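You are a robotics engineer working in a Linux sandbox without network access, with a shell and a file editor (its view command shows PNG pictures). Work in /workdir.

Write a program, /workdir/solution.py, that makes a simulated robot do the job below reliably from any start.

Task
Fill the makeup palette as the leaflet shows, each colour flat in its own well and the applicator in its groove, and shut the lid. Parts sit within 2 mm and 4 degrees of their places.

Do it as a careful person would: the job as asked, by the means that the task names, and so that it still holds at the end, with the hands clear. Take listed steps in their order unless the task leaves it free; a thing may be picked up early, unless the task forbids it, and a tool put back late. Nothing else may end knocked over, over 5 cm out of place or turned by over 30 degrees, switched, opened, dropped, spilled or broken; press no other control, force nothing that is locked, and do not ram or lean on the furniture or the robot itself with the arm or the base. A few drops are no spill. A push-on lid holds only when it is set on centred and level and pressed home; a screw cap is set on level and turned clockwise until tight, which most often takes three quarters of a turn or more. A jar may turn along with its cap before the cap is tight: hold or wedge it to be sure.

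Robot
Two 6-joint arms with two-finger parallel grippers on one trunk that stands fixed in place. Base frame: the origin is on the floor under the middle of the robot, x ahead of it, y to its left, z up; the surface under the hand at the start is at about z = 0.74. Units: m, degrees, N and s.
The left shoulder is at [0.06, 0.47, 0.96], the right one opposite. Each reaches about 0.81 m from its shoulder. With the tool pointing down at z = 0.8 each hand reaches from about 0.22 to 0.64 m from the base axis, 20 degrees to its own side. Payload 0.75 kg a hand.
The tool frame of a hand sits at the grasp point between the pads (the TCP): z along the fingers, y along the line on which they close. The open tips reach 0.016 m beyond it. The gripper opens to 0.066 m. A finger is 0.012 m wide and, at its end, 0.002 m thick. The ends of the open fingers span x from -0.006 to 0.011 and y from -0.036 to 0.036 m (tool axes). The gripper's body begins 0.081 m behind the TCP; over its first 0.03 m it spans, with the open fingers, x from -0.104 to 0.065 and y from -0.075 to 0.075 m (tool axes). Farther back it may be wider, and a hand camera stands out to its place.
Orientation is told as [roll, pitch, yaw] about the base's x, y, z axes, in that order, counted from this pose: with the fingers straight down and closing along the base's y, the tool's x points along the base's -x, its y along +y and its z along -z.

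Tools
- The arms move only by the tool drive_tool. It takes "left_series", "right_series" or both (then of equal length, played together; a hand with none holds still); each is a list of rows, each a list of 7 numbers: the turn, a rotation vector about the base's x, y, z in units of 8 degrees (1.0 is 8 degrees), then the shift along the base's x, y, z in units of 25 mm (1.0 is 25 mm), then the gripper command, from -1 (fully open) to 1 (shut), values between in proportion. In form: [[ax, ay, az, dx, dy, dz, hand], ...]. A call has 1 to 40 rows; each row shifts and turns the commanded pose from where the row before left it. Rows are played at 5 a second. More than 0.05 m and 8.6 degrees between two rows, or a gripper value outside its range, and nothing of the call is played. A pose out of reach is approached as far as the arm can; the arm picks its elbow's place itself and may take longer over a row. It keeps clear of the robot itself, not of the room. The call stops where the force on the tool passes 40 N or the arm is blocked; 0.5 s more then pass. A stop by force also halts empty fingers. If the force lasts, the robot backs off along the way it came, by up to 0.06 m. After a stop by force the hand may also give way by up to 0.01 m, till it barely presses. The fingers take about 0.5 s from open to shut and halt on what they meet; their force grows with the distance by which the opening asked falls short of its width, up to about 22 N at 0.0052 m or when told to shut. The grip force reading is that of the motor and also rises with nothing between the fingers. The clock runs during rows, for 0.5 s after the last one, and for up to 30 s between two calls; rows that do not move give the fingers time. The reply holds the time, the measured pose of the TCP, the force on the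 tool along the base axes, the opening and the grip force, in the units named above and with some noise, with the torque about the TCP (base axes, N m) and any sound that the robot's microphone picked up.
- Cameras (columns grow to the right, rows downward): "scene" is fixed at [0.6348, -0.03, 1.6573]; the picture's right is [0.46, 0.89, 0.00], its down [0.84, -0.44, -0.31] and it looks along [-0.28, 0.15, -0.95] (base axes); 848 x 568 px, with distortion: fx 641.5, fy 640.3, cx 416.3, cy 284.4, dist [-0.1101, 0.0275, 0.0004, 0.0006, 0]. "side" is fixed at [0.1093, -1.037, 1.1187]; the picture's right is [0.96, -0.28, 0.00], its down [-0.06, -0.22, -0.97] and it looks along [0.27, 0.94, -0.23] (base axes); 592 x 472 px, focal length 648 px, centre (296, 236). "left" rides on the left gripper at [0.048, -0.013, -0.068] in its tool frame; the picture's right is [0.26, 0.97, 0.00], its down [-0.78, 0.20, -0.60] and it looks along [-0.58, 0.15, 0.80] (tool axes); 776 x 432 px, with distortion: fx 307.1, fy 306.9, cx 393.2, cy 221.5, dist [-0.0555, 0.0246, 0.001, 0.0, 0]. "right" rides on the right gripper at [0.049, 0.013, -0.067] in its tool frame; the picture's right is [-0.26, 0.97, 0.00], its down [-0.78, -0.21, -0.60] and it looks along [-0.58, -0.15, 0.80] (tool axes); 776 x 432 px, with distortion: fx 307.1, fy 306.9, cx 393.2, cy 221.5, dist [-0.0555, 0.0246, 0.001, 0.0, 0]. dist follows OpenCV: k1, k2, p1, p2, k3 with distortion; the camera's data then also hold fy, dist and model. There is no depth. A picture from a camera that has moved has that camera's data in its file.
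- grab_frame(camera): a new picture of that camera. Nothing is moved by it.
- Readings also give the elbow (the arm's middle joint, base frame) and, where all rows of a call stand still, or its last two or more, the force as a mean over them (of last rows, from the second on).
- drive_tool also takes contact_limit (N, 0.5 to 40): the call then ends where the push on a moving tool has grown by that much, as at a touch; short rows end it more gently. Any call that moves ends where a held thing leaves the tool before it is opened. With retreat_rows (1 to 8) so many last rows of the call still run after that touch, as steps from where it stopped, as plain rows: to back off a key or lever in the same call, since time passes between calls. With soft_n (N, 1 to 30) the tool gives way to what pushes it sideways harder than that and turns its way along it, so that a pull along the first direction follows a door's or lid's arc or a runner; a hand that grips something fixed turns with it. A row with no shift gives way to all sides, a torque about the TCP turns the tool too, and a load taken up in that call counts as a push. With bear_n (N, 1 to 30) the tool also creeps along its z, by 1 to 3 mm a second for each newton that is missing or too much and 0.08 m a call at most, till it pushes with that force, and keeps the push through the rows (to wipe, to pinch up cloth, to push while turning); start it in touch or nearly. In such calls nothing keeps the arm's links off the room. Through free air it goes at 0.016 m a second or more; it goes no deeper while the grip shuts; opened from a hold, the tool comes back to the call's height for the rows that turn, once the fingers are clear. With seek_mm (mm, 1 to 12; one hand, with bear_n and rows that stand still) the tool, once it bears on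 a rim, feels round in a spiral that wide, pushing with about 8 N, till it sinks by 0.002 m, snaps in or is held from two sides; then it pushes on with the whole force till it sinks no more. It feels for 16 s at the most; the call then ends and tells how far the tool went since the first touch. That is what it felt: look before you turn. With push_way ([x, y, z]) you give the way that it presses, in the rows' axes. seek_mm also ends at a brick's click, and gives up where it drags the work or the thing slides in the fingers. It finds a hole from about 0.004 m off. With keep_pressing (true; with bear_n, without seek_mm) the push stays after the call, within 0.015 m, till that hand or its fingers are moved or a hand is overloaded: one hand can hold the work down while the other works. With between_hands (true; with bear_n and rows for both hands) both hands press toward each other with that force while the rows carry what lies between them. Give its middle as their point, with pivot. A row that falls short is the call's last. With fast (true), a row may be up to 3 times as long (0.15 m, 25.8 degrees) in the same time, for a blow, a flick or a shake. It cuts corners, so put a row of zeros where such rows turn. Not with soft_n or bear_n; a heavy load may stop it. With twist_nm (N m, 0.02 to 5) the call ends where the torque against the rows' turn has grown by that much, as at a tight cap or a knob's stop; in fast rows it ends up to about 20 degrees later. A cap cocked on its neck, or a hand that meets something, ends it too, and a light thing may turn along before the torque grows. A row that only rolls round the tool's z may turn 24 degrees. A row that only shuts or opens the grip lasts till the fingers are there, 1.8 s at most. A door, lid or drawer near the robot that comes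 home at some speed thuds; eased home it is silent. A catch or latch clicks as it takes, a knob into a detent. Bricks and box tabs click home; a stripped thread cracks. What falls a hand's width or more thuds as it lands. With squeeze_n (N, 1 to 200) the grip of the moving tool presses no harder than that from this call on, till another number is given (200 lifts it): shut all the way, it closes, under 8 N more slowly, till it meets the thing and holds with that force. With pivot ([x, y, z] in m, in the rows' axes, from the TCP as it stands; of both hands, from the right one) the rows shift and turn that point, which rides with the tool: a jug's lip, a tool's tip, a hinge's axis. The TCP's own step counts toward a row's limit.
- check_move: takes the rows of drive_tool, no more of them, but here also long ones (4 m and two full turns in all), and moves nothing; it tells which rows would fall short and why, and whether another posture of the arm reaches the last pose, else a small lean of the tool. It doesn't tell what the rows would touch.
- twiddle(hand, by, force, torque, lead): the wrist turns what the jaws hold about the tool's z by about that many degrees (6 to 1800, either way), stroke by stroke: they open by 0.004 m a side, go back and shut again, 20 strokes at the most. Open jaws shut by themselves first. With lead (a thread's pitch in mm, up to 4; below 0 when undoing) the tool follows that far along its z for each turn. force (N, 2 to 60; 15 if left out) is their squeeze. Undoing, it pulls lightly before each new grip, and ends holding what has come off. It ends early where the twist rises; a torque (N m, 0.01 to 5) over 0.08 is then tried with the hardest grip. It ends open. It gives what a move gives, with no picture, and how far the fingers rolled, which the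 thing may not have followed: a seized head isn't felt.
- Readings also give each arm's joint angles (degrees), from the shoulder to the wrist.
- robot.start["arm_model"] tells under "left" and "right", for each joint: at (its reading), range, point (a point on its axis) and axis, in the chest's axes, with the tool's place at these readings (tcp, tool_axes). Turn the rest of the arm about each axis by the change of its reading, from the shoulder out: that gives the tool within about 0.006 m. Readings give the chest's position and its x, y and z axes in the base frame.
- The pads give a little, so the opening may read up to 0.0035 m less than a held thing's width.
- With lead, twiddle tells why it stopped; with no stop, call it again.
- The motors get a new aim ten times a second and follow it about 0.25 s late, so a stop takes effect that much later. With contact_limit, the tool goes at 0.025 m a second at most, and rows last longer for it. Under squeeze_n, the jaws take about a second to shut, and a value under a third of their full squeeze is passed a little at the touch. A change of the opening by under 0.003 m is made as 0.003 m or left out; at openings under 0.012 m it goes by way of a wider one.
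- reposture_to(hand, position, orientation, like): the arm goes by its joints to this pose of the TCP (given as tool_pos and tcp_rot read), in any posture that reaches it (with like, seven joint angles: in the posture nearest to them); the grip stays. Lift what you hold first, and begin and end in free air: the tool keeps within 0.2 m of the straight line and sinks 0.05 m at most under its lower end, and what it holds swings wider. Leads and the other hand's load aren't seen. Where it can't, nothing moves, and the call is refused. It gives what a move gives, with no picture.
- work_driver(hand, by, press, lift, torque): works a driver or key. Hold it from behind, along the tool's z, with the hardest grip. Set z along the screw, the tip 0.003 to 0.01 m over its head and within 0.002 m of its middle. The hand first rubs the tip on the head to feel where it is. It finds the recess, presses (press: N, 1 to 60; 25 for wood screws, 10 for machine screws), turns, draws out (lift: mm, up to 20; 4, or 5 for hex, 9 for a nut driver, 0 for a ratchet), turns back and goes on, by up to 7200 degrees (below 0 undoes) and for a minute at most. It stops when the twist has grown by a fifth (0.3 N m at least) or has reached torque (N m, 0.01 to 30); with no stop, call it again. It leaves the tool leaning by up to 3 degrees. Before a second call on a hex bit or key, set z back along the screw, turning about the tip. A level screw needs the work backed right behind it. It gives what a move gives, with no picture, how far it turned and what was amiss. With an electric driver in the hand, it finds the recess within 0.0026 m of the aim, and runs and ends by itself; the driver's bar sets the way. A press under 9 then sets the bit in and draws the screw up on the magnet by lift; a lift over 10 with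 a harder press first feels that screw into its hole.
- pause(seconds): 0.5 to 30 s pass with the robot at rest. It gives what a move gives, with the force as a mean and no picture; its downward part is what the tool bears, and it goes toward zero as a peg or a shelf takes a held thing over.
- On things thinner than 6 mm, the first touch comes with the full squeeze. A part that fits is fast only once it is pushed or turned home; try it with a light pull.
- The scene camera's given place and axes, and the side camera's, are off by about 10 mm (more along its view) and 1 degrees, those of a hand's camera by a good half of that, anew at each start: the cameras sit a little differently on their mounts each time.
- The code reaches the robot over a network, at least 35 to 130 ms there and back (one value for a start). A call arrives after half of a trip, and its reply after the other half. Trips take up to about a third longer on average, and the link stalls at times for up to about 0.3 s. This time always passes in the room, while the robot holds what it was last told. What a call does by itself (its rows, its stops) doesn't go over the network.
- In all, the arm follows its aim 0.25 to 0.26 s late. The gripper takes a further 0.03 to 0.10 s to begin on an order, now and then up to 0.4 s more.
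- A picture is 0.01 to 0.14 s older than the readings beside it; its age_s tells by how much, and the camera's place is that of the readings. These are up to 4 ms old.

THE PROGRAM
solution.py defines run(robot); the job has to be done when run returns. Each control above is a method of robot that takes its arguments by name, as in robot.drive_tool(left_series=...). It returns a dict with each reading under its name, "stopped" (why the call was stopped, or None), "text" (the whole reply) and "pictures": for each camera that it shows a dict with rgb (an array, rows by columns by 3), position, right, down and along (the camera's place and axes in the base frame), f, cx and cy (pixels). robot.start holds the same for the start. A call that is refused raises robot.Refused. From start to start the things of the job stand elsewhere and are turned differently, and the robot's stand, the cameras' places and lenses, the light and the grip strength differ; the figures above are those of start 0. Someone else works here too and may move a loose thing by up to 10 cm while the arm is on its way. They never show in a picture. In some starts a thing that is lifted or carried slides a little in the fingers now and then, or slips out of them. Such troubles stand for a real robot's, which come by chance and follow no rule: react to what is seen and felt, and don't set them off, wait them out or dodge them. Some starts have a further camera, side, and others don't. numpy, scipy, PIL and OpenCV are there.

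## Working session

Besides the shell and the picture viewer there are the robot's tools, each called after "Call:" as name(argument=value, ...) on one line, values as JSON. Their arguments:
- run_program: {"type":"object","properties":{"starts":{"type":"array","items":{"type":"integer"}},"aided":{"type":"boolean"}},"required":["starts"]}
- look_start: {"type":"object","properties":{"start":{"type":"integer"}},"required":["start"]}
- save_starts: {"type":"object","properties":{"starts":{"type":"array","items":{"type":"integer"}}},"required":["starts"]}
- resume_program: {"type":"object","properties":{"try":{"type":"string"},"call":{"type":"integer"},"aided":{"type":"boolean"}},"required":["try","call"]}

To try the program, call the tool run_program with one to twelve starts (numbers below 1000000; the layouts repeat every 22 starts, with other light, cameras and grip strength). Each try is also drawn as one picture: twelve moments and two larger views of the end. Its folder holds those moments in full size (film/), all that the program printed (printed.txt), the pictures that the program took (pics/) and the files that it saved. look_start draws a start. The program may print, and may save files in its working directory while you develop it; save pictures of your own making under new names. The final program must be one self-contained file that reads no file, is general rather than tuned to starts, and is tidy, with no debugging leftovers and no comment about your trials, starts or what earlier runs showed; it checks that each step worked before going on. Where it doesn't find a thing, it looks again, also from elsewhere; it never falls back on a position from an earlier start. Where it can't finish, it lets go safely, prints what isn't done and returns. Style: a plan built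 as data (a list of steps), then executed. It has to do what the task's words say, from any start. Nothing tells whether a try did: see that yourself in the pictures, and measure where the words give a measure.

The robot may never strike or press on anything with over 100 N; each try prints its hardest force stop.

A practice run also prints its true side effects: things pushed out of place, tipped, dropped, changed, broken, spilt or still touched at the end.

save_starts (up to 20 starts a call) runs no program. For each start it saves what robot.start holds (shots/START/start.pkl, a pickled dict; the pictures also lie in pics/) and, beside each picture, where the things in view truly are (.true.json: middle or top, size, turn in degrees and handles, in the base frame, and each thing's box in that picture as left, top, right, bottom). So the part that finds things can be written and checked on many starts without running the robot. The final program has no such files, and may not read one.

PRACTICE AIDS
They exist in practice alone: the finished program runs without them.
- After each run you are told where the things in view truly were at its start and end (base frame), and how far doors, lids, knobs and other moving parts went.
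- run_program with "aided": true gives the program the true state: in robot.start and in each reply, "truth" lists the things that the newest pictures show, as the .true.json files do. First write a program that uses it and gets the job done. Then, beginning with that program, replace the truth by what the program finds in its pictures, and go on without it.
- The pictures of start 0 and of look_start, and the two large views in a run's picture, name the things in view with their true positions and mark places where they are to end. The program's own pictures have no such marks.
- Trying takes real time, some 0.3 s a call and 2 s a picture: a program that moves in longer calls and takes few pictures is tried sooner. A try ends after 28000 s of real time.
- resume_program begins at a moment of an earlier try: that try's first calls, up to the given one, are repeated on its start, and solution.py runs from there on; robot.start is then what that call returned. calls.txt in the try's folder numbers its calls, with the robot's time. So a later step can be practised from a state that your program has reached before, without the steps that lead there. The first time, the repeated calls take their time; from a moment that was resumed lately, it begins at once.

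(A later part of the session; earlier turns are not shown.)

```bash
cd /workdir; cat src/c_vision.py
```

```text
# ---------------------------------------------------------------- pictures

Edges = namedtuple("Edges", "points tangents colours")    # the colour rises toward the left of the tangent
Fit = namedtuple("Fit", "pose support count information")

DARKER, BLUER = -unit(np.ones(3)), unit(np.array([0.1, -0.3, 0.95]))


def edges(points, tangents, colour):
    return Edges(points, np.broadcast_to(tangents, points.shape), np.broadcast_to(colour, points.shape))


def joined(pieces):
    return Edges(*map(np.vstack, zip(*pieces)))


def sample(image, pixels):
    flat = pixels.reshape(-1, pixels.shape[-2], 2).astype(np.float32)
    pieces = [cv2.remap(image, flat[i:i + 30000], None, cv2.INTER_LINEAR) for i in range(0, len(flat), 30000)]
    return np.concatenate(pieces).reshape(pixels.shape[:-1] + image.shape[2:])


def tint(rgb):
    """Brightness, redness and blueness on a log scale."""
    logs = np.log(np.maximum(rgb, 0) + 8)
    return np.stack([logs.mean(-1), logs[..., 0] - logs[..., 1], logs[..., 2] - logs[..., 1]], -1)


def stated_pose(picture):
    u, _, v = np.linalg.svd(np.array([picture["right"], picture["down"], picture["along"]], float).T)
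    return pose(1000 * np.asarray(picture["position"]), u @ v)


class View:
    """A picture with its camera's pose and a mask of the pixels that nothing known hides."""

    def __init__(self, picture, camera_pose, gain=np.ones(3)):
        self.pose, self.gain = camera_pose, gain
        self.rgb = cv2.GaussianBlur(np.asarray(picture["rgb"], np.float32), (0, 0), 0.7) * np.float32(gain)
        self.focal = np.array([picture["f"], picture.get("fy", picture["f"])], float)
        self.centre = np.array([picture["cx"], picture["cy"]], float)
        self.distortion = np.array(picture.get("dist", np.zeros(5)), float)
        self.free = np.pad(np.ones(np.subtract(self.rgb.shape[:2], 6), np.float32), 3)

    def project(self, frame, points):
        seen = carry(inv(self.pose) @ frame, points)
        x, y = np.moveaxis(seen[..., :2] / np.maximum(seen[..., 2:], 1), -1, 0)
        k1, k2, p1, p2, k3 = self.distortion
        r = np.minimum(x * x + y * y, 2.5)
        scale = 1 + r * (k1 + r * (k2 + r * k3))
        shear = np.where(r < 2.5, 2 * (p1 * y + p2 * x), 0)
        return np.stack([x * (scale + shear) + p2 * r, y * (scale + shear) + p1 * r], -1) * self.focal + self.centre

    def eye(self, frame):
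        return carry(inv(frame), self.pose[:3, 3])

    def hiding(self, frame, hulls, margin=4):
        """The same view with the outlines of these convex bodies masked."""
        view = copy.copy(self)
        view.free = self.free.copy()
        for hull in hulls:
            corners = cv2.convexHull(np.clip(self.project(frame, hull), -9000, 9000).round().astype(np.int32))
            cv2.fillConvexPoly(view.free, corners, 0)
            cv2.polylines(view.free, [corners], True, 0, 2 * margin)
        return view

    def colour_at(self, frame, points):
        pixels = self.project(frame, points)[None]
        shown = sample(self.free, pixels)[0] > 0.99
        return np.median(sample(self.rgb, pixels)[0][shown], 0) if shown.sum() >= 4 else None

    def from_above(self, centre, half, cell):
        """The picture laid onto the level plane through centre: colours, mask and each cell's place."""
        steps = np.arange(-half, half + cell / 2, cell)
        places = (grid(steps, steps, [0]) + centre).reshape(len(steps), len(steps), 3)
        pixels = self.project(np.eye(4), places)
        return sample(self.rgb, pixels), sample(self.free, pixels), places

    def across(self, frame, model):
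        """Where the edges fall in the picture, and their normals there."""
        pixels = self.project(frame, model.points)
        along = unit(self.project(frame, model.points + 0.1 * model.tangents) - pixels)
        return pixels, np.c_[along[:, 1], -along[:, 0]]

    def find_edges(self, frame, model, reach):
        """Looks across each edge for its step of colour: pixels, normals, strengths, and which are in sight."""
        pixels, normals = self.across(frame, model)
        offsets = np.arange(-reach - 1, reach + 1.1, 0.5)
        lines = pixels[:, None] + offsets[:, None] * normals[:, None]
        colours, free = sample(self.rgb, lines), sample(self.free, lines)
        levels = (colours * model.colours[:, None]).sum(2)
        steps = (levels[:, 2:] - levels[:, :-2]) / (norm(colours, axis=2).max(1)[:, None] + 20)
        steps, offsets = steps * (free[:, 1:-1] > 0.99), offsets[1:-1]
        is_peak = steps[:, 1:-1] >= np.maximum(steps[:, :-2], steps[:, 2:])
        best = (is_peak * (steps * np.exp(-0.5 * (offsets / reach) ** 2))[:, 1:-1]).argmax(1) + 1
        before, peak, after = (steps[np.arange(len(best)), best + i] for i in (-1, 0, 1))
        in_sight = free[:, abs(np.arange(free.shape[1]) - free.shape[1] // 2) <= 4].min(1) > 0.99
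        clear = in_sight & (peak >= np.maximum(before, after)) & (peak > 0.012)
        offset = offsets[best] + clear * 0.25 * (after - before) / np.maximum(2 * peak - before - after, 1e-9)
        return pixels + offset[:, None] * normals, normals, clear * np.clip(peak / 0.04, 0, 1), in_sight


def fit_edges(views, start, spread, reaches=(6, 3, 3), pivot=(0, 0, 0)):
    """Moves a frame, by about spread at most, till its edges match the pictures.

    views maps each View to a function that gives the edges to be seen from an eye point."""
    step, stiffness = np.zeros(6), np.diag(1 / np.square(spread))
    for reach in reaches:
        frame = start @ nudge(step, pivot)
        models = [model(view.eye(frame)) for view, model in views.items()]
        found = [view.find_edges(frame, seen, reach) for view, seen in zip(views, models)]
        hits, normals, strength, in_sight = map(np.concatenate, zip(*found))

        def misses(trial):
            moved = start @ nudge(trial, pivot)
            pixels = np.vstack([view.project(moved, seen.points) for view, seen in zip(views, models)])
            return np.where(in_sight, ((pixels - hits) * normals).sum(1), 0)

        slopes = jacobian(misses, step)
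        for _ in range(5):
            miss = misses(step)
            weighted = slopes.T * (2 * strength / (1 + (5 * miss / reach) ** 2))
            step = step - np.linalg.solve(weighted @ slopes + stiffness, weighted @ miss + stiffness @ step)
    matched = (strength > 0) & (abs(misses(step)) < 1.2)
    return Fit(start @ nudge(step, pivot), matched.sum() / max(in_sight.sum(), 1), int(matched.sum()), weighted @ slopes)


def likely_poses(view, frames, model, shifts, blur, count):
    """Tries every frame at every shift and returns the few, well apart, at which the edges agree best."""
    logs = cv2.GaussianBlur(np.log(view.rgb + 10), (0, 0), blur)
    slopes = [cv2.Sobel(logs, -1, *axis) * view.free[..., None] * (blur / 8) for axis in ((1, 0), (0, 1))]
    scores = []
    for frame in frames:
        seen = model(view.eye(frame))
        seen = Edges(*(field[::1 + len(field) // 200] for field in seen))
        normals, pixels = view.across(frame, seen)[1], view.project(frame, seen.points + shifts[:, None])
        rise = sum((sample(slope, pixels) * seen.colours).sum(2) * normals[:, i] for i, slope in enumerate(slopes))
        scores.append(np.tanh(rise / 0.08).sum(1))
    scores, chosen = np.array(scores), []
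    for _ in range(count):
        i, j = np.unravel_index(scores.argmax(), scores.shape)
        chosen.append(frames[i] @ pose(shifts[j]))
        alike = [abs(wrap(yaw_of(frame) - yaw_of(frames[i]))) < 10 for frame in frames]
        scores[np.ix_(alike, norm(shifts - shifts[j], axis=1) < 7)] = -np.inf
    return chosen


# ---------------------------------------------------------------- what the fingers, parts and palette look like

def finger_edges(width, _eye):
    """The outline of both fingertips as the hand's camera sees it, in the tool frame."""
    lines = [((13.6, 12.8, -10.5), (8.3, 1.7, 15.5), 12), ((9.1, 0, 15.5), (-1.5, 0, 15.5), 8),
             ((-1.5, 0, 15.5), (-14.3, 3.45, -20.5), 16)]
    pieces = []
    for side in (1, -1):
        for start, end, count in lines:
            points = np.linspace(start, end, count + 4)[2:-2] + (0, width / 2, 0)
            pieces.append(edges(points * (1, side, 1), unit(np.subtract(end, start)) * (side, 1, side), DARKER))
    return joined(pieces)


def finger_hulls(width):
    blade = [(9.1, 0, 15.5), (8.3, 2, 15.5), (-1.5, 0, 15.5), (-1.5, 2, 15.5),
             (21, 5, -40), (20, 25.5, -40), (-21, 5.3, -40), (-21, 25.5, -40)]
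    root = np.vstack([grid((-21, 22), (5, 30), [-38]), grid((-24, 32), (6, 32), (-46, -56))])
    return [(np.array(hull) + (0, width / 2, 0)) * (1, side, 1) for hull in (blade, root) for side in (1, -1)]


def left_of(normals):
    return np.cross((0, 0, 1), normals)


def part_edges(part, eye):
    if part.half == STICK:
        return applicator_edges(eye)
    level = part.colour.mean()
    points, normals = part.outline(-RIM_WIDTH if level < 250 else -0.2, 2.0)    # white merges with the bright rim
    return edges(points, left_of(normals), unit(part.colour - level + 0.05 * (level - 150)))


def silhouette(middle, half, radius, eye, count):
    """Points and tangents round a box with rounded edges as it is seen from eye."""
    toward = unit(eye - middle)
    aside = unit(np.cross(toward, (1, 0, 0)))
    angles = np.radians(np.arange(7.5, 375, 15))[:, None]
    normals = np.cos(angles) * aside + np.sin(angles) * np.cross(toward, aside)
    corners = middle + np.sign(normals) * np.subtract(half, radius) + radius * normals
    way = np.r_[0, np.cumsum(norm(np.diff(corners, axis=0), axis=1))]
    marks = np.linspace(0, way[-1], count, endpoint=False)
    points, ahead = (np.stack([np.interp(marks + on, way, axis) for axis in corners.T], 1) for on in (0, 0.05))
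    return points, unit(ahead - points)


def applicator_edges(eye):
    """The outline of the black handle and the two white tips, without their joints and their shaded undersides."""
    pieces = []
    for middle, half, radius, colour in ((0, 34, 1.5, DARKER), (-42, 8, 3.2, -DARKER), (42, 8, 3.2, -DARKER)):
        points, tangents = silhouette((middle, 0, -4), (half, 4, 4), radius, eye, 30)
        lit = np.cross(tangents, unit(eye - points))[:, 2] > -0.3
        used = lit & (abs(abs(points[:, 0]) - 34) > 3)
        pieces.append(edges(points[used], tangents[used], colour))
    return joined(pieces)


def palette_edges(parts, eye):
    """The palette's rim, its empty wells and the parts that lie in the others."""
    points, normals = outline(PALETTE_HALF, spacing=4, corner=8)
    pieces = [edges(points[normals[:, 1] < 0.5], left_of(normals[normals[:, 1] < 0.5]), BLUER)]
    for part in parts:
        if part.seated is not None:
            seen = part_edges(part, carry(inv(part.seated), eye))
            pieces.append(edges(carry(part.seated, seen.points), seen.tangents @ part.seated[:3, :3].T, seen.colours))
            continue
        points, normals = part.outline(WELL_PLAY)
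        points = carry(part.well, points)
        facing = (unit(points - eye) * normals).sum(1)
        wall, brim = facing > 0.15, facing < -0.3       # the far side shows its wall, the near side its brim
        points = points - np.outer(wall, (0, 0, 0.8)) + 0.55 * brim[:, None] * normals
        pieces.append(edges(points[wall | brim], left_of(normals[wall | brim]), DARKER))
    return joined(pieces)


# ---------------------------------------------------------------- finding things

def colour_distance(rgb, colour):
    wanted = tint(colour)
    slack = 0.09 + 0.2 * norm(wanted[..., 1:], axis=-1, keepdims=True)
    return norm((tint(rgb) - wanted) / np.where([True, False, False], 0.4, slack), axis=-1)


def peaks(scores, places, count, apart):
    """The indices of the highest scores, of which no two lie closer than apart."""
    scores, chosen = scores.copy(), []
    for _ in range(count):
        index = np.unravel_index(scores.argmax(), scores.shape)
        chosen.append((index, scores[index]))
        scores[..., norm(places - places[index[-2:]], axis=2) < apart] = -np.inf
    return chosen


def part_guesses(view, part, centre, radius, count=3, cell=1.5):
    """Level poses within radius of centre at which a patch has the part's colour and shape."""
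    rgb, free, places = view.from_above(centre, radius + part.half[0] + 6, cell)
    ground = np.float32(cv2.medianBlur(np.uint8(np.clip(rgb, 0, 255)), 37))
    stands_out = np.clip(colour_distance(rgb, ground) / 0.6 - 0.3, 0, 1) * free

    def likeness(colour):
        return np.float32(np.exp(-0.25 * colour_distance(rgb, colour) ** 2) * stands_out)

    def patch(yaw, half, at=0.0):
        steps = cell * np.arange(-(part.half[0] + 6) // cell, (part.half[0] + 6) // cell + 1.5)
        x, y, _ = abs(grid(steps, steps, [0]) @ rot_z(yaw) - (at, 0, 0)).T
        beyond = np.hypot(x, y) - half[0] if half == ROUND else np.maximum(x - half[0], y - half[1])
        inside, around = beyond < -1, (beyond > 1) & (beyond < 5)
        return np.float32(inside / inside.sum() - around / around.sum()).reshape(len(steps), -1)

    body = likeness(part.colour)
    yaws = {ROUND: [0], OBLONG: range(0, 180, 10), STICK: range(0, 180, 4)}[part.half]
    if part.half == STICK:
        tips = likeness(np.array([225.0, 222, 215]))
        scores = [np.minimum(*(cv2.filter2D(tips, -1, patch(yaw, (7.5, 4), end)) for end in (-42.5, 42.5)))
                  + cv2.filter2D(body, -1, patch(yaw, (35, 4))) for yaw in yaws]
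    else:
        scores = [cv2.filter2D(body, -1, patch(yaw, part.half)) for yaw in yaws]
    scores = np.where(norm(places - centre, axis=2) <= radius, np.array(scores), 0)
    return [pose(places[index[1:]], rot_z(yaws[index[0]]))
            for index, score in peaks(scores, places, count, 12) if score > 0.12]


def has_colour(view, part, frame):
    """Whether the face at this pose is more like the part than like any other of its shape."""
    seen = view.colour_at(frame, grid(*(np.linspace(-0.6 * half, 0.6 * half, 7) for half in part.half), [0]))
    if seen is None:
        return False
    rivals = [colour_distance(seen, np.array(colour, float)) for _, half, _, colour in LEAFLET if half == part.half]
    return colour_distance(seen, part.colour) <= min(min(rivals) + 1e-6, 3.5)


def find_part(view, part, centre, radius):
    """The part's pose, taken to be level, within radius of centre; None where the view doesn't show it."""
    close = norm(view.pose[:3, 3] - centre) < 400
    for guess in part_guesses(view, part, centre, radius):
        spread = (15, 15, 12, 0.3, 0.3, 8) if close else (5, 5, 0.1, 0.1, 0.1, 8)
        fit = fit_edges({view: partial(part_edges, part)}, guess, spread, (10, 6, 3, 3) if close else (3, 2))
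        whole = len(part_edges(part, view.eye(fit.pose)).points)
        if fit.support > 0.6 and fit.count > 0.4 * whole and has_colour(view, part, fit.pose):
            return fit.pose
    return None


def palette_guesses(view, parts, centre, radius):
    """Poses of the palette, turned any way, on the most rose-coloured areas within radius of centre."""
    rgb, free, places = view.from_above(centre, radius, 4.0)
    _, red, blue = np.moveaxis(tint(rgb), -1, 0)
    usable = (free > 0.99) & (rgb.max(2) > 0.6 * np.median(rgb.max(2)[free > 0.99]))
    rose = np.float32(np.clip(red + blue - np.median((red + blue)[usable]), 0, 0.12) * usable)
    shifts = grid(np.arange(-24, 25, 4), np.arange(-24, 25, 4), [0])
    cell = norm(view.pose[:3, 3] - centre) / view.focal[0]
    for index, _ in peaks(cv2.GaussianBlur(rose, (0, 0), 11), places, 3, 90):
        frames = [pose(places[index], rot_z(yaw)) for yaw in range(0, 360, 5)]
        yield likely_poses(view, frames, partial(palette_edges, parts), shifts, 2.2 / cell, 4)


class Table:
    """The table from above: how far each place is from the nearest thing or edge, and where the leaflet stands."""

    CELL, HALF = 4.0, 400.0

    def __init__(self, view, palette, parts):
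        rgb, free, places = view.from_above(np.array([*WORK_MIDDLE, TABLE]), self.HALF, self.CELL)
        wood = np.median(tint(rgb)[free > 0.99], 0)
        glaring = (rgb / view.gain).max(2) > 250
        bare = (norm((tint(rgb) - wood) / (1.1, 0.2, 0.3), axis=2) < 1) & (free > 0.99)
        far = places[..., 0] > max(part.pose[0, 3] for part in parts) + 40
        standing = cv2.morphologyEx(np.uint8(far & ~bare & (free > 0.99)), cv2.MORPH_OPEN, np.ones((11, 11)))
        self.marks, self.foot = places[0, :, 1], np.where(standing, places[..., 0], 2000).min(0)
        bare |= glaring & ~far | (abs(carry(inv(palette), places))[..., :2] < np.add(PALETTE_HALF, 14)).all(2)
        for part in parts:
            bare &= norm((places - part.pose[:3, 3])[..., :2], axis=2) > part.half[0]
        self.gaps = self.CELL * cv2.distanceTransform(cv2.medianBlur(np.uint8(bare), 3), cv2.DIST_L2, 5)

    def gap(self, points):
        cells = (np.asarray(points)[:, :2] - WORK_MIDDLE + self.HALF) / self.CELL
        return sample(self.gaps, cells[None, :, ::-1]).min()

    def before_leaflet(self, points):
        """How far the points are in front of the leaflet, which leans back."""
        foot = np.min([np.interp(points[:, 1] + aside, self.marks, self.foot) for aside in (-24, 0, 24)], 0)
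        return (foot + 0.3 * (points[:, 2] - TABLE) - points[:, 0]).min()
```

```bash
cd /workdir; cat src/d_arm.py src/e_sight.py
```

```text
# ---------------------------------------------------------------- the arms

UPPER_ARM, FOREARM, HAND, BEND = 305.94, 300.0, 199.7, 11.31
JOINT_LOW, JOINT_HIGH = np.array([-160, -90, 25, -160, 12, -172]), np.array([160, 69.5, 165, 160, 122, 172])
FRICTION_BAND = np.array([0.27, 0.8, 0.5, 0.2, 0.2, 0.2])
POINTING_DOWN = np.diag([-1.0, 1, -1])
TIP = np.array([3.8, 0, 15.5])
FULL_OPENING = 66.0


class Mishap(Exception):
    """A step didn't work out, but may be tried again."""


class Arm:
    """One arm. Joint angles are those that the motors read; tool poses are the true ones, as far as known."""

    def __init__(self, robot, name):
        self.robot, self.name, self.reading = robot, name, robot.start
        self.side = 1 if name == "right" else -1
        self.shoulder = np.array([60.0, -470 * self.side, 960])
        self.errors = np.zeros(15)      # the shoulder's shift and turn, the joints' offsets, the camera's turn
        self.stated_mount = inv(self.read_pose()) @ stated_pose(robot.start["pictures"][name])
        self.mount = self.stated_mount
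        self.command, self.grip = None, -1.0
        self.sag, self.stuck = np.array([0, -1, -0.5, 0, 0, 0]), np.zeros(6, bool)

    def forward(self, joints):
        base, shoulder, elbow, twist, pitch, roll = joints
        upper = rot_z(self.side * base) @ rot_y(shoulder + BEND)
        fore = upper @ rot_y(elbow - BEND)
        hand = fore @ rot_z(self.side * twist) @ rot_y(pitch) @ rot_z(self.side * roll)
        return pose(self.shoulder + UPPER_ARM * upper[:, 2] + FOREARM * fore[:, 2] + HAND * hand[:, 2], hand)

    def inverse(self, tool):
        x, y, z = wrist = tool[:3, 3] - HAND * tool[:3, 2] - self.shoulder
        span = np.clip(norm(wrist), 50, UPPER_ARM + FOREARM - 0.01)
        base = np.degrees(np.arctan2(y, x))
        shoulder = np.degrees(np.arctan2(np.hypot(x, y), z)
                              - np.arccos((UPPER_ARM ** 2 + span ** 2 - FOREARM ** 2) / (2 * UPPER_ARM * span))) - BEND
        elbow = np.degrees(np.arccos((span ** 2 - UPPER_ARM ** 2 - FOREARM ** 2) / (2 * UPPER_ARM * FOREARM))) + BEND
        hand = (rot_z(base) @ rot_y(shoulder + elbow)).T @ tool[:3, :3]
        twist, pitch, roll = np.degrees([np.arctan2(hand[1, 2], hand[0, 2]), np.arccos(np.clip(hand[2, 2], -1, 1)),
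                                         np.arctan2(hand[2, 1], -hand[2, 0])])
        return np.array([self.side * base, shoulder, elbow, self.side * twist, pitch, self.side * roll])

    def tool_at(self, joints, errors=None):
        errors = self.errors if errors is None else errors
        return nudge(errors[:6], self.shoulder) @ self.forward(joints + errors[6:12])

    def camera_at(self, joints, errors=None):
        errors = self.errors if errors is None else errors
        return self.tool_at(joints, errors) @ nudge(np.r_[0, 0, 0, errors[12:]], TIP) @ self.mount

    def joints_for(self, tool):
        return self.inverse(inv(nudge(self.errors[:6], self.shoulder)) @ tool) - self.errors[6:12]

    def read_pose(self):
        turn = Rotation.from_euler("xyz", self.reading[self.name + "_tcp_rot"], degrees=True).as_matrix()
        return pose(1000 * np.asarray(self.reading[self.name + "_tool_pos"]), turn @ POINTING_DOWN)

    @property
    def joints(self):
        return self.inverse(self.read_pose())

    @property
    def tool(self):
        return self.tool_at(self.joints)

    @property
    def width(self):
        return 1000 * self.reading[self.name + "_width"]

    def anchor(self):
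        """Rows are steps from the commanded pose, which no reading tells: this sets it to a known one."""
        self.command, self.way = self.forward(self.joints + self.sag), np.zeros(6)
        angles = Rotation.from_matrix(self.command[:3, :3] @ POINTING_DOWN).as_euler("xyz", degrees=True)
        self.reading = self.robot.reposture_to(hand=self.name, position=list(self.command[:3, 3] / 1000),
                                               orientation=list(angles),
                                               like=list(self.reading[self.name + "_joint angles"]))

    def play(self, rows, **options):
        for first in range(0, len(rows), 40):
            self.reading = self.robot.drive_tool(**{self.name + "_series": rows[first:first + 40]}, **options)
            if self.reading["stopped"]:
                self.command = None
                raise Mishap(f"the {self.name} arm was stopped: {self.reading['stopped']}")

    def rows_to(self, joints):
        goal = self.forward(joints)
        turn, shift = turn_of(goal[:3, :3] @ self.command[:3, :3].T), goal[:3, 3] - self.command[:3, 3]
        count = int(max(norm(turn) / 8.3, norm(shift) / 48)) + 1
        self.command = goal
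        return [[*(turn / 8 / count), *(shift / 25 / count), self.grip]] * count

    def line(self, start, end, stride=24):
        """Joint angles that take the fingertips straight from one pose to another, slower toward both ends."""
        first, last = self.joints_for(start), self.joints_for(end)
        tips = carry(start, TIP), carry(end, TIP)
        size = max(norm(tips[1] - tips[0]) / stride, abs(last - first).max() / 6)
        path = []
        for share in 0.5 - 0.5 * np.cos(np.linspace(0, np.pi, int(np.ceil(1.6 * size + 2 * size ** 0.5)) + 1)[1:]):
            tool = self.tool_at(first + share * (last - first))
            path.append(self.joints_for(pose(tips[0] + share * (tips[1] - tips[0]) - carry(tool, TIP)) @ tool))
        return path

    def can_follow(self, path):
        low, high = np.minimum(JOINT_LOW, self.joints - 1), np.maximum(JOINT_HIGH, self.joints + 1)
        return np.all((path >= low) & (path <= high)) and abs(np.diff([self.joints, *path], axis=0)).max() < 20

    def follow(self, path):
        """Goes through these joint angles, each joint's command leading by its friction."""
        if self.command is None:
            self.anchor()
        rows, previous = [], self.joints
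        for joints in path:
            self.way = np.where(abs(joints - previous) > 0.02, np.sign(joints - previous), self.way)
            rows += self.rows_to(joints + self.sag + self.way * FRICTION_BAND)
            previous = joints
        self.play(rows + self.rest(1))
        short = previous - self.joints
        if abs(short).max() > 4:
            self.command = None
            raise Mishap(f"the {self.name} arm fell short")
        self.sag = np.clip(self.sag + 0.6 * short, -2.5, 2.5)

    def go_straight(self, goal, stride=24):
        self.follow(self.line(self.tool, goal, stride))

    def creep(self, point, step):
        """A small step of a point on the tool, made with the three upper joints, which slip less than the wrist."""
        start = self.joints
        slopes = jacobian(lambda upper: carry(self.tool_at(np.r_[upper, start[3:]]), point), start[:3])
        change = np.linalg.solve(slopes, step)
        if step[2] <= 0 and change[1] < 0:      # turning the shoulder back would shake the whole arm
            change = np.insert(np.linalg.solve(slopes[:2, ::2], step[:2]), 1, 0)
        change = np.r_[change * (abs(change) * norm(slopes, axis=0) > 0.3), 0, 0, 0]
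        way = np.where(change == 0, self.way, np.sign(change))
        push = np.maximum(0.65 * abs(change), 0.1 * (self.stuck & (way == self.way))) * np.sign(change)
        aim = self.inverse(self.command) + push + 0.75 * (way - self.way) * FRICTION_BAND
        aim = start + self.sag + np.clip(aim - start - self.sag, -FRICTION_BAND - 0.9, FRICTION_BAND + 0.9)
        self.play(self.rows_to(aim) + self.rest(2))
        self.way, self.stuck = way, (change != 0) & (abs(self.joints - start) < 0.03)

    def relax(self):
        """Takes all lead off the command, so that friction holds the arm where it is."""
        self.way = np.zeros(6)
        self.play(self.rows_to(self.joints + self.sag) + self.rest(1))

    def sink(self, point, goal, tolerance, gate, guided=0.0):
        """Lowers a point on the tool to the goal and returns how high above it the point came to rest.

        It passes the height gate only while within tolerance sideways. From the height guided on, walls steer it."""
        lowest, idle = np.inf, 0
        for _ in range(40):
            missing = goal - carry(self.tool, point)
            aligned, height = norm(missing[:2]) < tolerance, -missing[2]
            dbg('sink', missing, self.inverse(self.command) - self.joints - self.sag, level=2)
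            idle = 0 if height < lowest - 0.3 else idle + (aligned or height < guided)
            lowest = min(lowest, height) if idle == 0 else lowest
            if height < guided:
                if height < 0.5 or idle > 2:
                    break
                self.creep(point, (0, 0, -min(height, 1.3)))
            elif (height < 0.5 and norm(missing[:2]) < 1.5 * tolerance) or idle > 5:
                break
            else:
                drop = np.clip(height, 0, max(1.3, 0.5 * (height - gate))) if aligned or height > gate + 1.5 else 0
                self.creep(point, np.r_[missing[:2], -drop])
        self.relax()
        return carry(self.tool, point)[2] - goal[2]

    def rest(self, count):
        return [[0, 0, 0, 0, 0, 0, self.grip]] * count

    def open_to(self, width, **options):
        self.grip = float(np.clip(1 - 2 * width / FULL_OPENING, -1, 1))
        self.play(self.rest(4), **options)


# ---------------------------------------------------------------- where things truly are

ARM_DOUBT = np.r_[1, 1, 1, 0.2, 0.2, 0.2, 1, 1, 1, 2, 2, 2, 0.4, 0.4, 0.4]
LOOK_DOUBT = np.array([0.25, 0.25, 0.25, 0.12, 0.12, 0.12])

Shot = namedtuple("Shot", "arm picture joints width")


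class Calibration:
    """A Kalman filter over the errors of both arms and the poses of the palette and of one part."""

    def __init__(self, arms):
        self.arms, self.frames, self.doubts = arms, {}, {}
        self.slots = {"left": np.r_[0:15], "right": np.r_[15:30], "palette": np.r_[30:36], "part": np.r_[36:42]}
        self.covariance = np.diag(np.r_[ARM_DOUBT, ARM_DOUBT, np.ones(12)] ** 2)

    def expect(self, name, frame, doubt):
        """Forgets what was known of this thing's pose."""
        slot = self.slots[name]
        self.covariance[slot] = self.covariance[:, slot] = 0
        self.covariance[slot, slot], self.frames[name], self.doubts[name] = np.square(doubt), frame, doubt

    def loosen(self, name, doubt):
        self.covariance[self.slots[name], self.slots[name]] += np.square(doubt)

    def learn(self, shot, name, fit, depth_doubt):
        """Takes in a pose that was fitted to a hand's picture. One that is far off means that the thing has moved."""
        arm, used = shot.arm, np.r_[self.slots[shot.arm.name], self.slots[name]]
        seen = inv(arm.camera_at(shot.joints)) @ fit.pose
        ray = np.r_[inv(seen)[:3, 3], 0, 0, 0] * depth_doubt
        noise = inv(fit.information + 1e-4 * np.eye(6)) + np.diag(LOOK_DOUBT ** 2) + np.outer(ray, ray)

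        def mismatch(step):
            camera = arm.camera_at(shot.joints, arm.errors + step[:15])
            return step_of(inv(self.frames[name] @ nudge(step[15:])) @ camera @ seen)

        def linearised():
            slopes = np.zeros((6, len(self.covariance)))
            slopes[:, used] = jacobian(mismatch, np.zeros(21))
            return slopes, mismatch(np.zeros(21))

        slopes, miss = linearised()
        if miss @ np.linalg.solve(slopes @ self.covariance @ slopes.T + noise, miss) > 40:
            dbg('moved', name, miss)
            self.expect(name, self.frames[name] @ nudge(miss * (1, 1, 0, 0, 0, 1)), self.doubts[name])
            slopes, miss = linearised()
        gain = self.covariance @ slopes.T @ inv(slopes @ self.covariance @ slopes.T + noise)
        change, kept = -gain @ miss, np.eye(len(gain)) - gain @ slopes
        self.covariance = kept @ self.covariance @ kept.T + gain @ noise @ gain.T
        for each in self.arms:
            each.errors = each.errors + change[self.slots[each.name]]
        for each, frame in self.frames.items():
            self.frames[each] = frame @ nudge(change[self.slots[each]])
        return arm.camera_at(shot.joints) @ seen


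def fit_mount(shots):
    """The camera's pose on the gripper, from pictures of the fingers at several openings; None if they don't show."""
    arm, shifts = shots[0].arm, grid(*[np.arange(-14, 15, 2)] * 2, np.arange(-12, 13, 4))
    views = {View(shot.picture, arm.stated_mount): partial(finger_edges, shot.width) for shot in shots}
    guesses = [guess for view, model in views.items() for guess in likely_poses(view, [np.eye(4)], model, shifts, 3, 2)]
    fits = [fit_edges(views, guess, (4, 4, 4, 0.6, 0.6, 0.6), (10, 8, 5, 3, 3), TIP) for guess in guesses]
    best = max(fits, key=lambda fit: fit.count)
    dbg('mount', [round(f.support, 2) for f in fits], step_of(best.pose))
    return inv(best.pose) @ arm.stated_mount if best.support > 0.6 else None


def levelled(frame, height):
    return pose((*frame[:2, 3], height), rot_z(yaw_of(frame)))


def apart(one, other):
    return norm((one - other)[:2, 3])


class Sight:
    """Takes the pictures and keeps what they have shown."""

    def __init__(self, robot, arms, parts):
        self.robot, self.parts, self.calibration = robot, parts, Calibration(arms)
        self.scene_pose = stated_pose(robot.start["pictures"]["scene"])
        self.gains = {}
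        self.palette = None

    def shoot(self, arm):
        picture = self.robot.grab_frame(camera=arm.name)["pictures"][arm.name]
        return Shot(arm, picture, arm.inverse(stated_pose(picture) @ inv(arm.stated_mount)), arm.width)

    def view(self, shot, hidden=()):
        """The view of a hand's camera without the fingers and without these further bodies in the tool frame."""
        view = View(shot.picture, shot.arm.camera_at(shot.joints), self.gains.get(shot.arm.name, np.ones(3)))
        return view.hiding(shot.arm.tool_at(shot.joints), [*finger_hulls(shot.width), *hidden])

    def balance(self, camera, view, palette):
        """The palette's known colour tells each camera's colour cast."""
        seen = view.colour_at(palette, grid(np.arange(-86, 30, 36), (-46, -10, 26, 62), [0]))
        if camera not in self.gains and seen is not None:
            self.gains[camera] = view.gain * PALETTE_COLOUR / seen

    def best_palette(self, view, guesses, spread, reaches):
        fits = [fit_edges({view: partial(palette_edges, self.parts)}, guess, spread, reaches) for guess in guesses]
        best = max(fits, key=lambda fit: fit.count * fit.support ** 2)
        dbg('palette fit', round(best.support, 2), best.count, level=2)
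        return best if best.support > 0.78 and best.count > 70 else None

    def expect_palette(self, frame):
        self.palette = levelled(frame, TABLE + PALETTE_HEIGHT)
        self.calibration.expect("palette", self.palette, (20, 20, 0.3, 0.1, 0.1, 3))

    def scene_view(self, register=False):
        """A view from the scene camera, set right by the palette; finds the palette in it if it can."""
        picture = self.robot.grab_frame(camera="scene")["pictures"]["scene"]
        view = View(picture, self.scene_pose)
        spread = (10, 10, 15, 1, 1, 5) if self.palette is None or register else (10, 10, 1, 0.2, 0.2, 5)
        searches = palette_guesses(view, self.parts, np.array([*WORK_MIDDLE, TABLE + PALETTE_HEIGHT]), 350)
        fit = next(filter(None, (self.best_palette(view, guesses, spread, (4, 3, 2)) for guesses in searches)), None)
        if fit:
            self.balance("scene", view, fit.pose)
            if self.palette is None or apart(fit.pose, self.palette) > (45 if register else 6):
                register = self.palette is None
                self.expect_palette(fit.pose)
            if register:
                self.scene_pose = self.palette @ inv(fit.pose) @ self.scene_pose
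        return View(picture, self.scene_pose, self.gains.get("scene", np.ones(3))), fit is not None

    def see_palette(self, shot, hidden=()):
        """Fits the palette where it is expected, else farther and farther round that."""
        view, expected = self.view(shot, hidden), self.palette
        fit = self.best_palette(view, [expected], (4, 4, 4, 1.5, 1.5, 1.5), (8, 5, 3, 3))
        for reach, swing in ((45, 9), (120, 24)):
            if not fit:
                frames = [expected @ pose(rotation=rot_z(yaw)) for yaw in range(-swing, swing + 1, 3)]
                shifts = grid(*[np.arange(-reach, reach + 1, 3)] * 2, [0])
                guesses = likely_poses(view, frames, partial(palette_edges, self.parts), shifts, 3.5, 5)
                fit = self.best_palette(view, guesses, (10, 10, 10, 3, 3, 3), (10, 6, 6, 3, 3))
        if not fit:
            raise Mishap("the palette is not where it was")
        self.balance(shot.arm.name, view, fit.pose)
        self.calibration.loosen("palette", (0.2, 0.2, 0, 0, 0, 0.1))
        self.palette = self.calibration.learn(shot, "palette", fit, 0.002)
        dbg('palette', round(fit.support, 2), fit.count, step_of(inv(expected) @ self.palette), level=1 + (fit.support > 0.9))

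    def see_part(self, shot, part, first):
        """Finds a part that lies at or near where it is expected."""
        view, expected = self.view(shot), part.pose
        finds = (find_part(view, part, expected[:3, 3], radius) for radius in (20, 120))
        found = next((frame for frame in finds if frame is not None), None)
        if found is None:
            part.pose = None
            raise Mishap(f"the {part.name} is not where it was")
        on_rails = abs(found[2, 3] - RAIL_LEVEL) < 5 and abs(expected[2, 3] - RAIL_LEVEL) < 5
        if first:
            start = levelled(found, RAIL_LEVEL if on_rails else found[2, 3])
            self.calibration.expect("part", start, (20, 20, 0.4 if on_rails else 10, 0.3, 0.3, 20))
        start = pose(found[:3, 3], rot_z(yaw_of(self.calibration.frames["part"]) if part.half == ROUND
                                         else yaw_of(found) + 180 * round(wrap(yaw_of(self.calibration.frames["part"]) - yaw_of(found)) / 180)))
        fit = fit_edges({view: partial(part_edges, part)}, start, (5, 5, 5, 1, 1, 3), (3, 3))
        seen = self.calibration.learn(shot, "part", fit, 0.012)
        part.pose = levelled(self.calibration.frames["part"], self.calibration.frames["part"][2, 3])
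        dbg('part', part.name, round(fit.support, 2), 'found', step_of(inv(expected) @ found)[:3], 'residual', step_of(inv(part.pose) @ seen), 'z', part.pose[2, 3])

    def see_held(self, shot, part, expected):
        """The held part's pose in the tool frame. It may have slid and swung, but the pads keep it in their middle."""
        tool, view = shot.arm.tool_at(shot.joints), self.view(shot)
        across = abs(expected[1, :3]) > 0.7
        starts = [tool @ expected]
        for guess in part_guesses(view, part, starts[0][:3, 3], 15, 1, 1.0):
            starts.append(pose((guess - starts[0])[:3, 3]) @ starts[0])
        fits = []
        for slide, swing in ((0.3, 0.5), (3, 6)):
            spread = np.r_[np.where(across, 0.5, (4, 4, slide)), np.where(across, swing, (0.3, 0.3, 1.5))]
            tries = [fit_edges({view: partial(part_edges, part)}, start, spread, (10, 6, 3, 3)) for start in starts]
            fits.append(max(tries, key=lambda fit: fit.count))
        best = fits[1] if fits[1].support > fits[0].support + 0.12 else fits[0]
        dbg('held', [(round(f.support, 2), f.count, step_of(inv(tool @ expected) @ f.pose)) for f in fits], level=1 + (best is fits[0]))
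        if best.support < 0.55 or not has_colour(view, part, best.pose):
            raise Mishap(f"the {part.name} doesn't show between the fingers")
        return inv(tool) @ best.pose

    def palette_view(self, shot, doubtful):
        """The shot as a view in the palette's frame; the part that is in doubt has no say in where the palette is."""
        seat = inv(shot.arm.tool_at(shot.joints)) @ self.palette @ doubtful.seat
        self.see_palette(shot, [carry(seat, doubtful.hull(3))])
        view = self.view(shot)
        view.pose = inv(self.palette) @ view.pose
        return view


def lie_of(part, views):
    """The part's pose at its well, from views in the palette's frame taken from several places; None if it isn't there."""
    starts = [part.seat, part.seat @ pose((0, 0, 3))] + part_guesses(views[0], part, part.seat[:3, 3] + (0, 0, 3), 12, 1, 1.0)
    models = {view: partial(part_edges, part) for view in views}
    best = max((fit_edges(models, start, (3, 3, 3, 6, 6, 3), (10, 6, 3, 3)) for start in starts), key=lambda fit: fit.count)
    dbg('lie', part.name, round(best.support, 2), best.count, step_of(inv(part.seat) @ best.pose))
    return best.pose if best.support > 0.55 and any(has_colour(view, part, best.pose) for view in views) else None
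```

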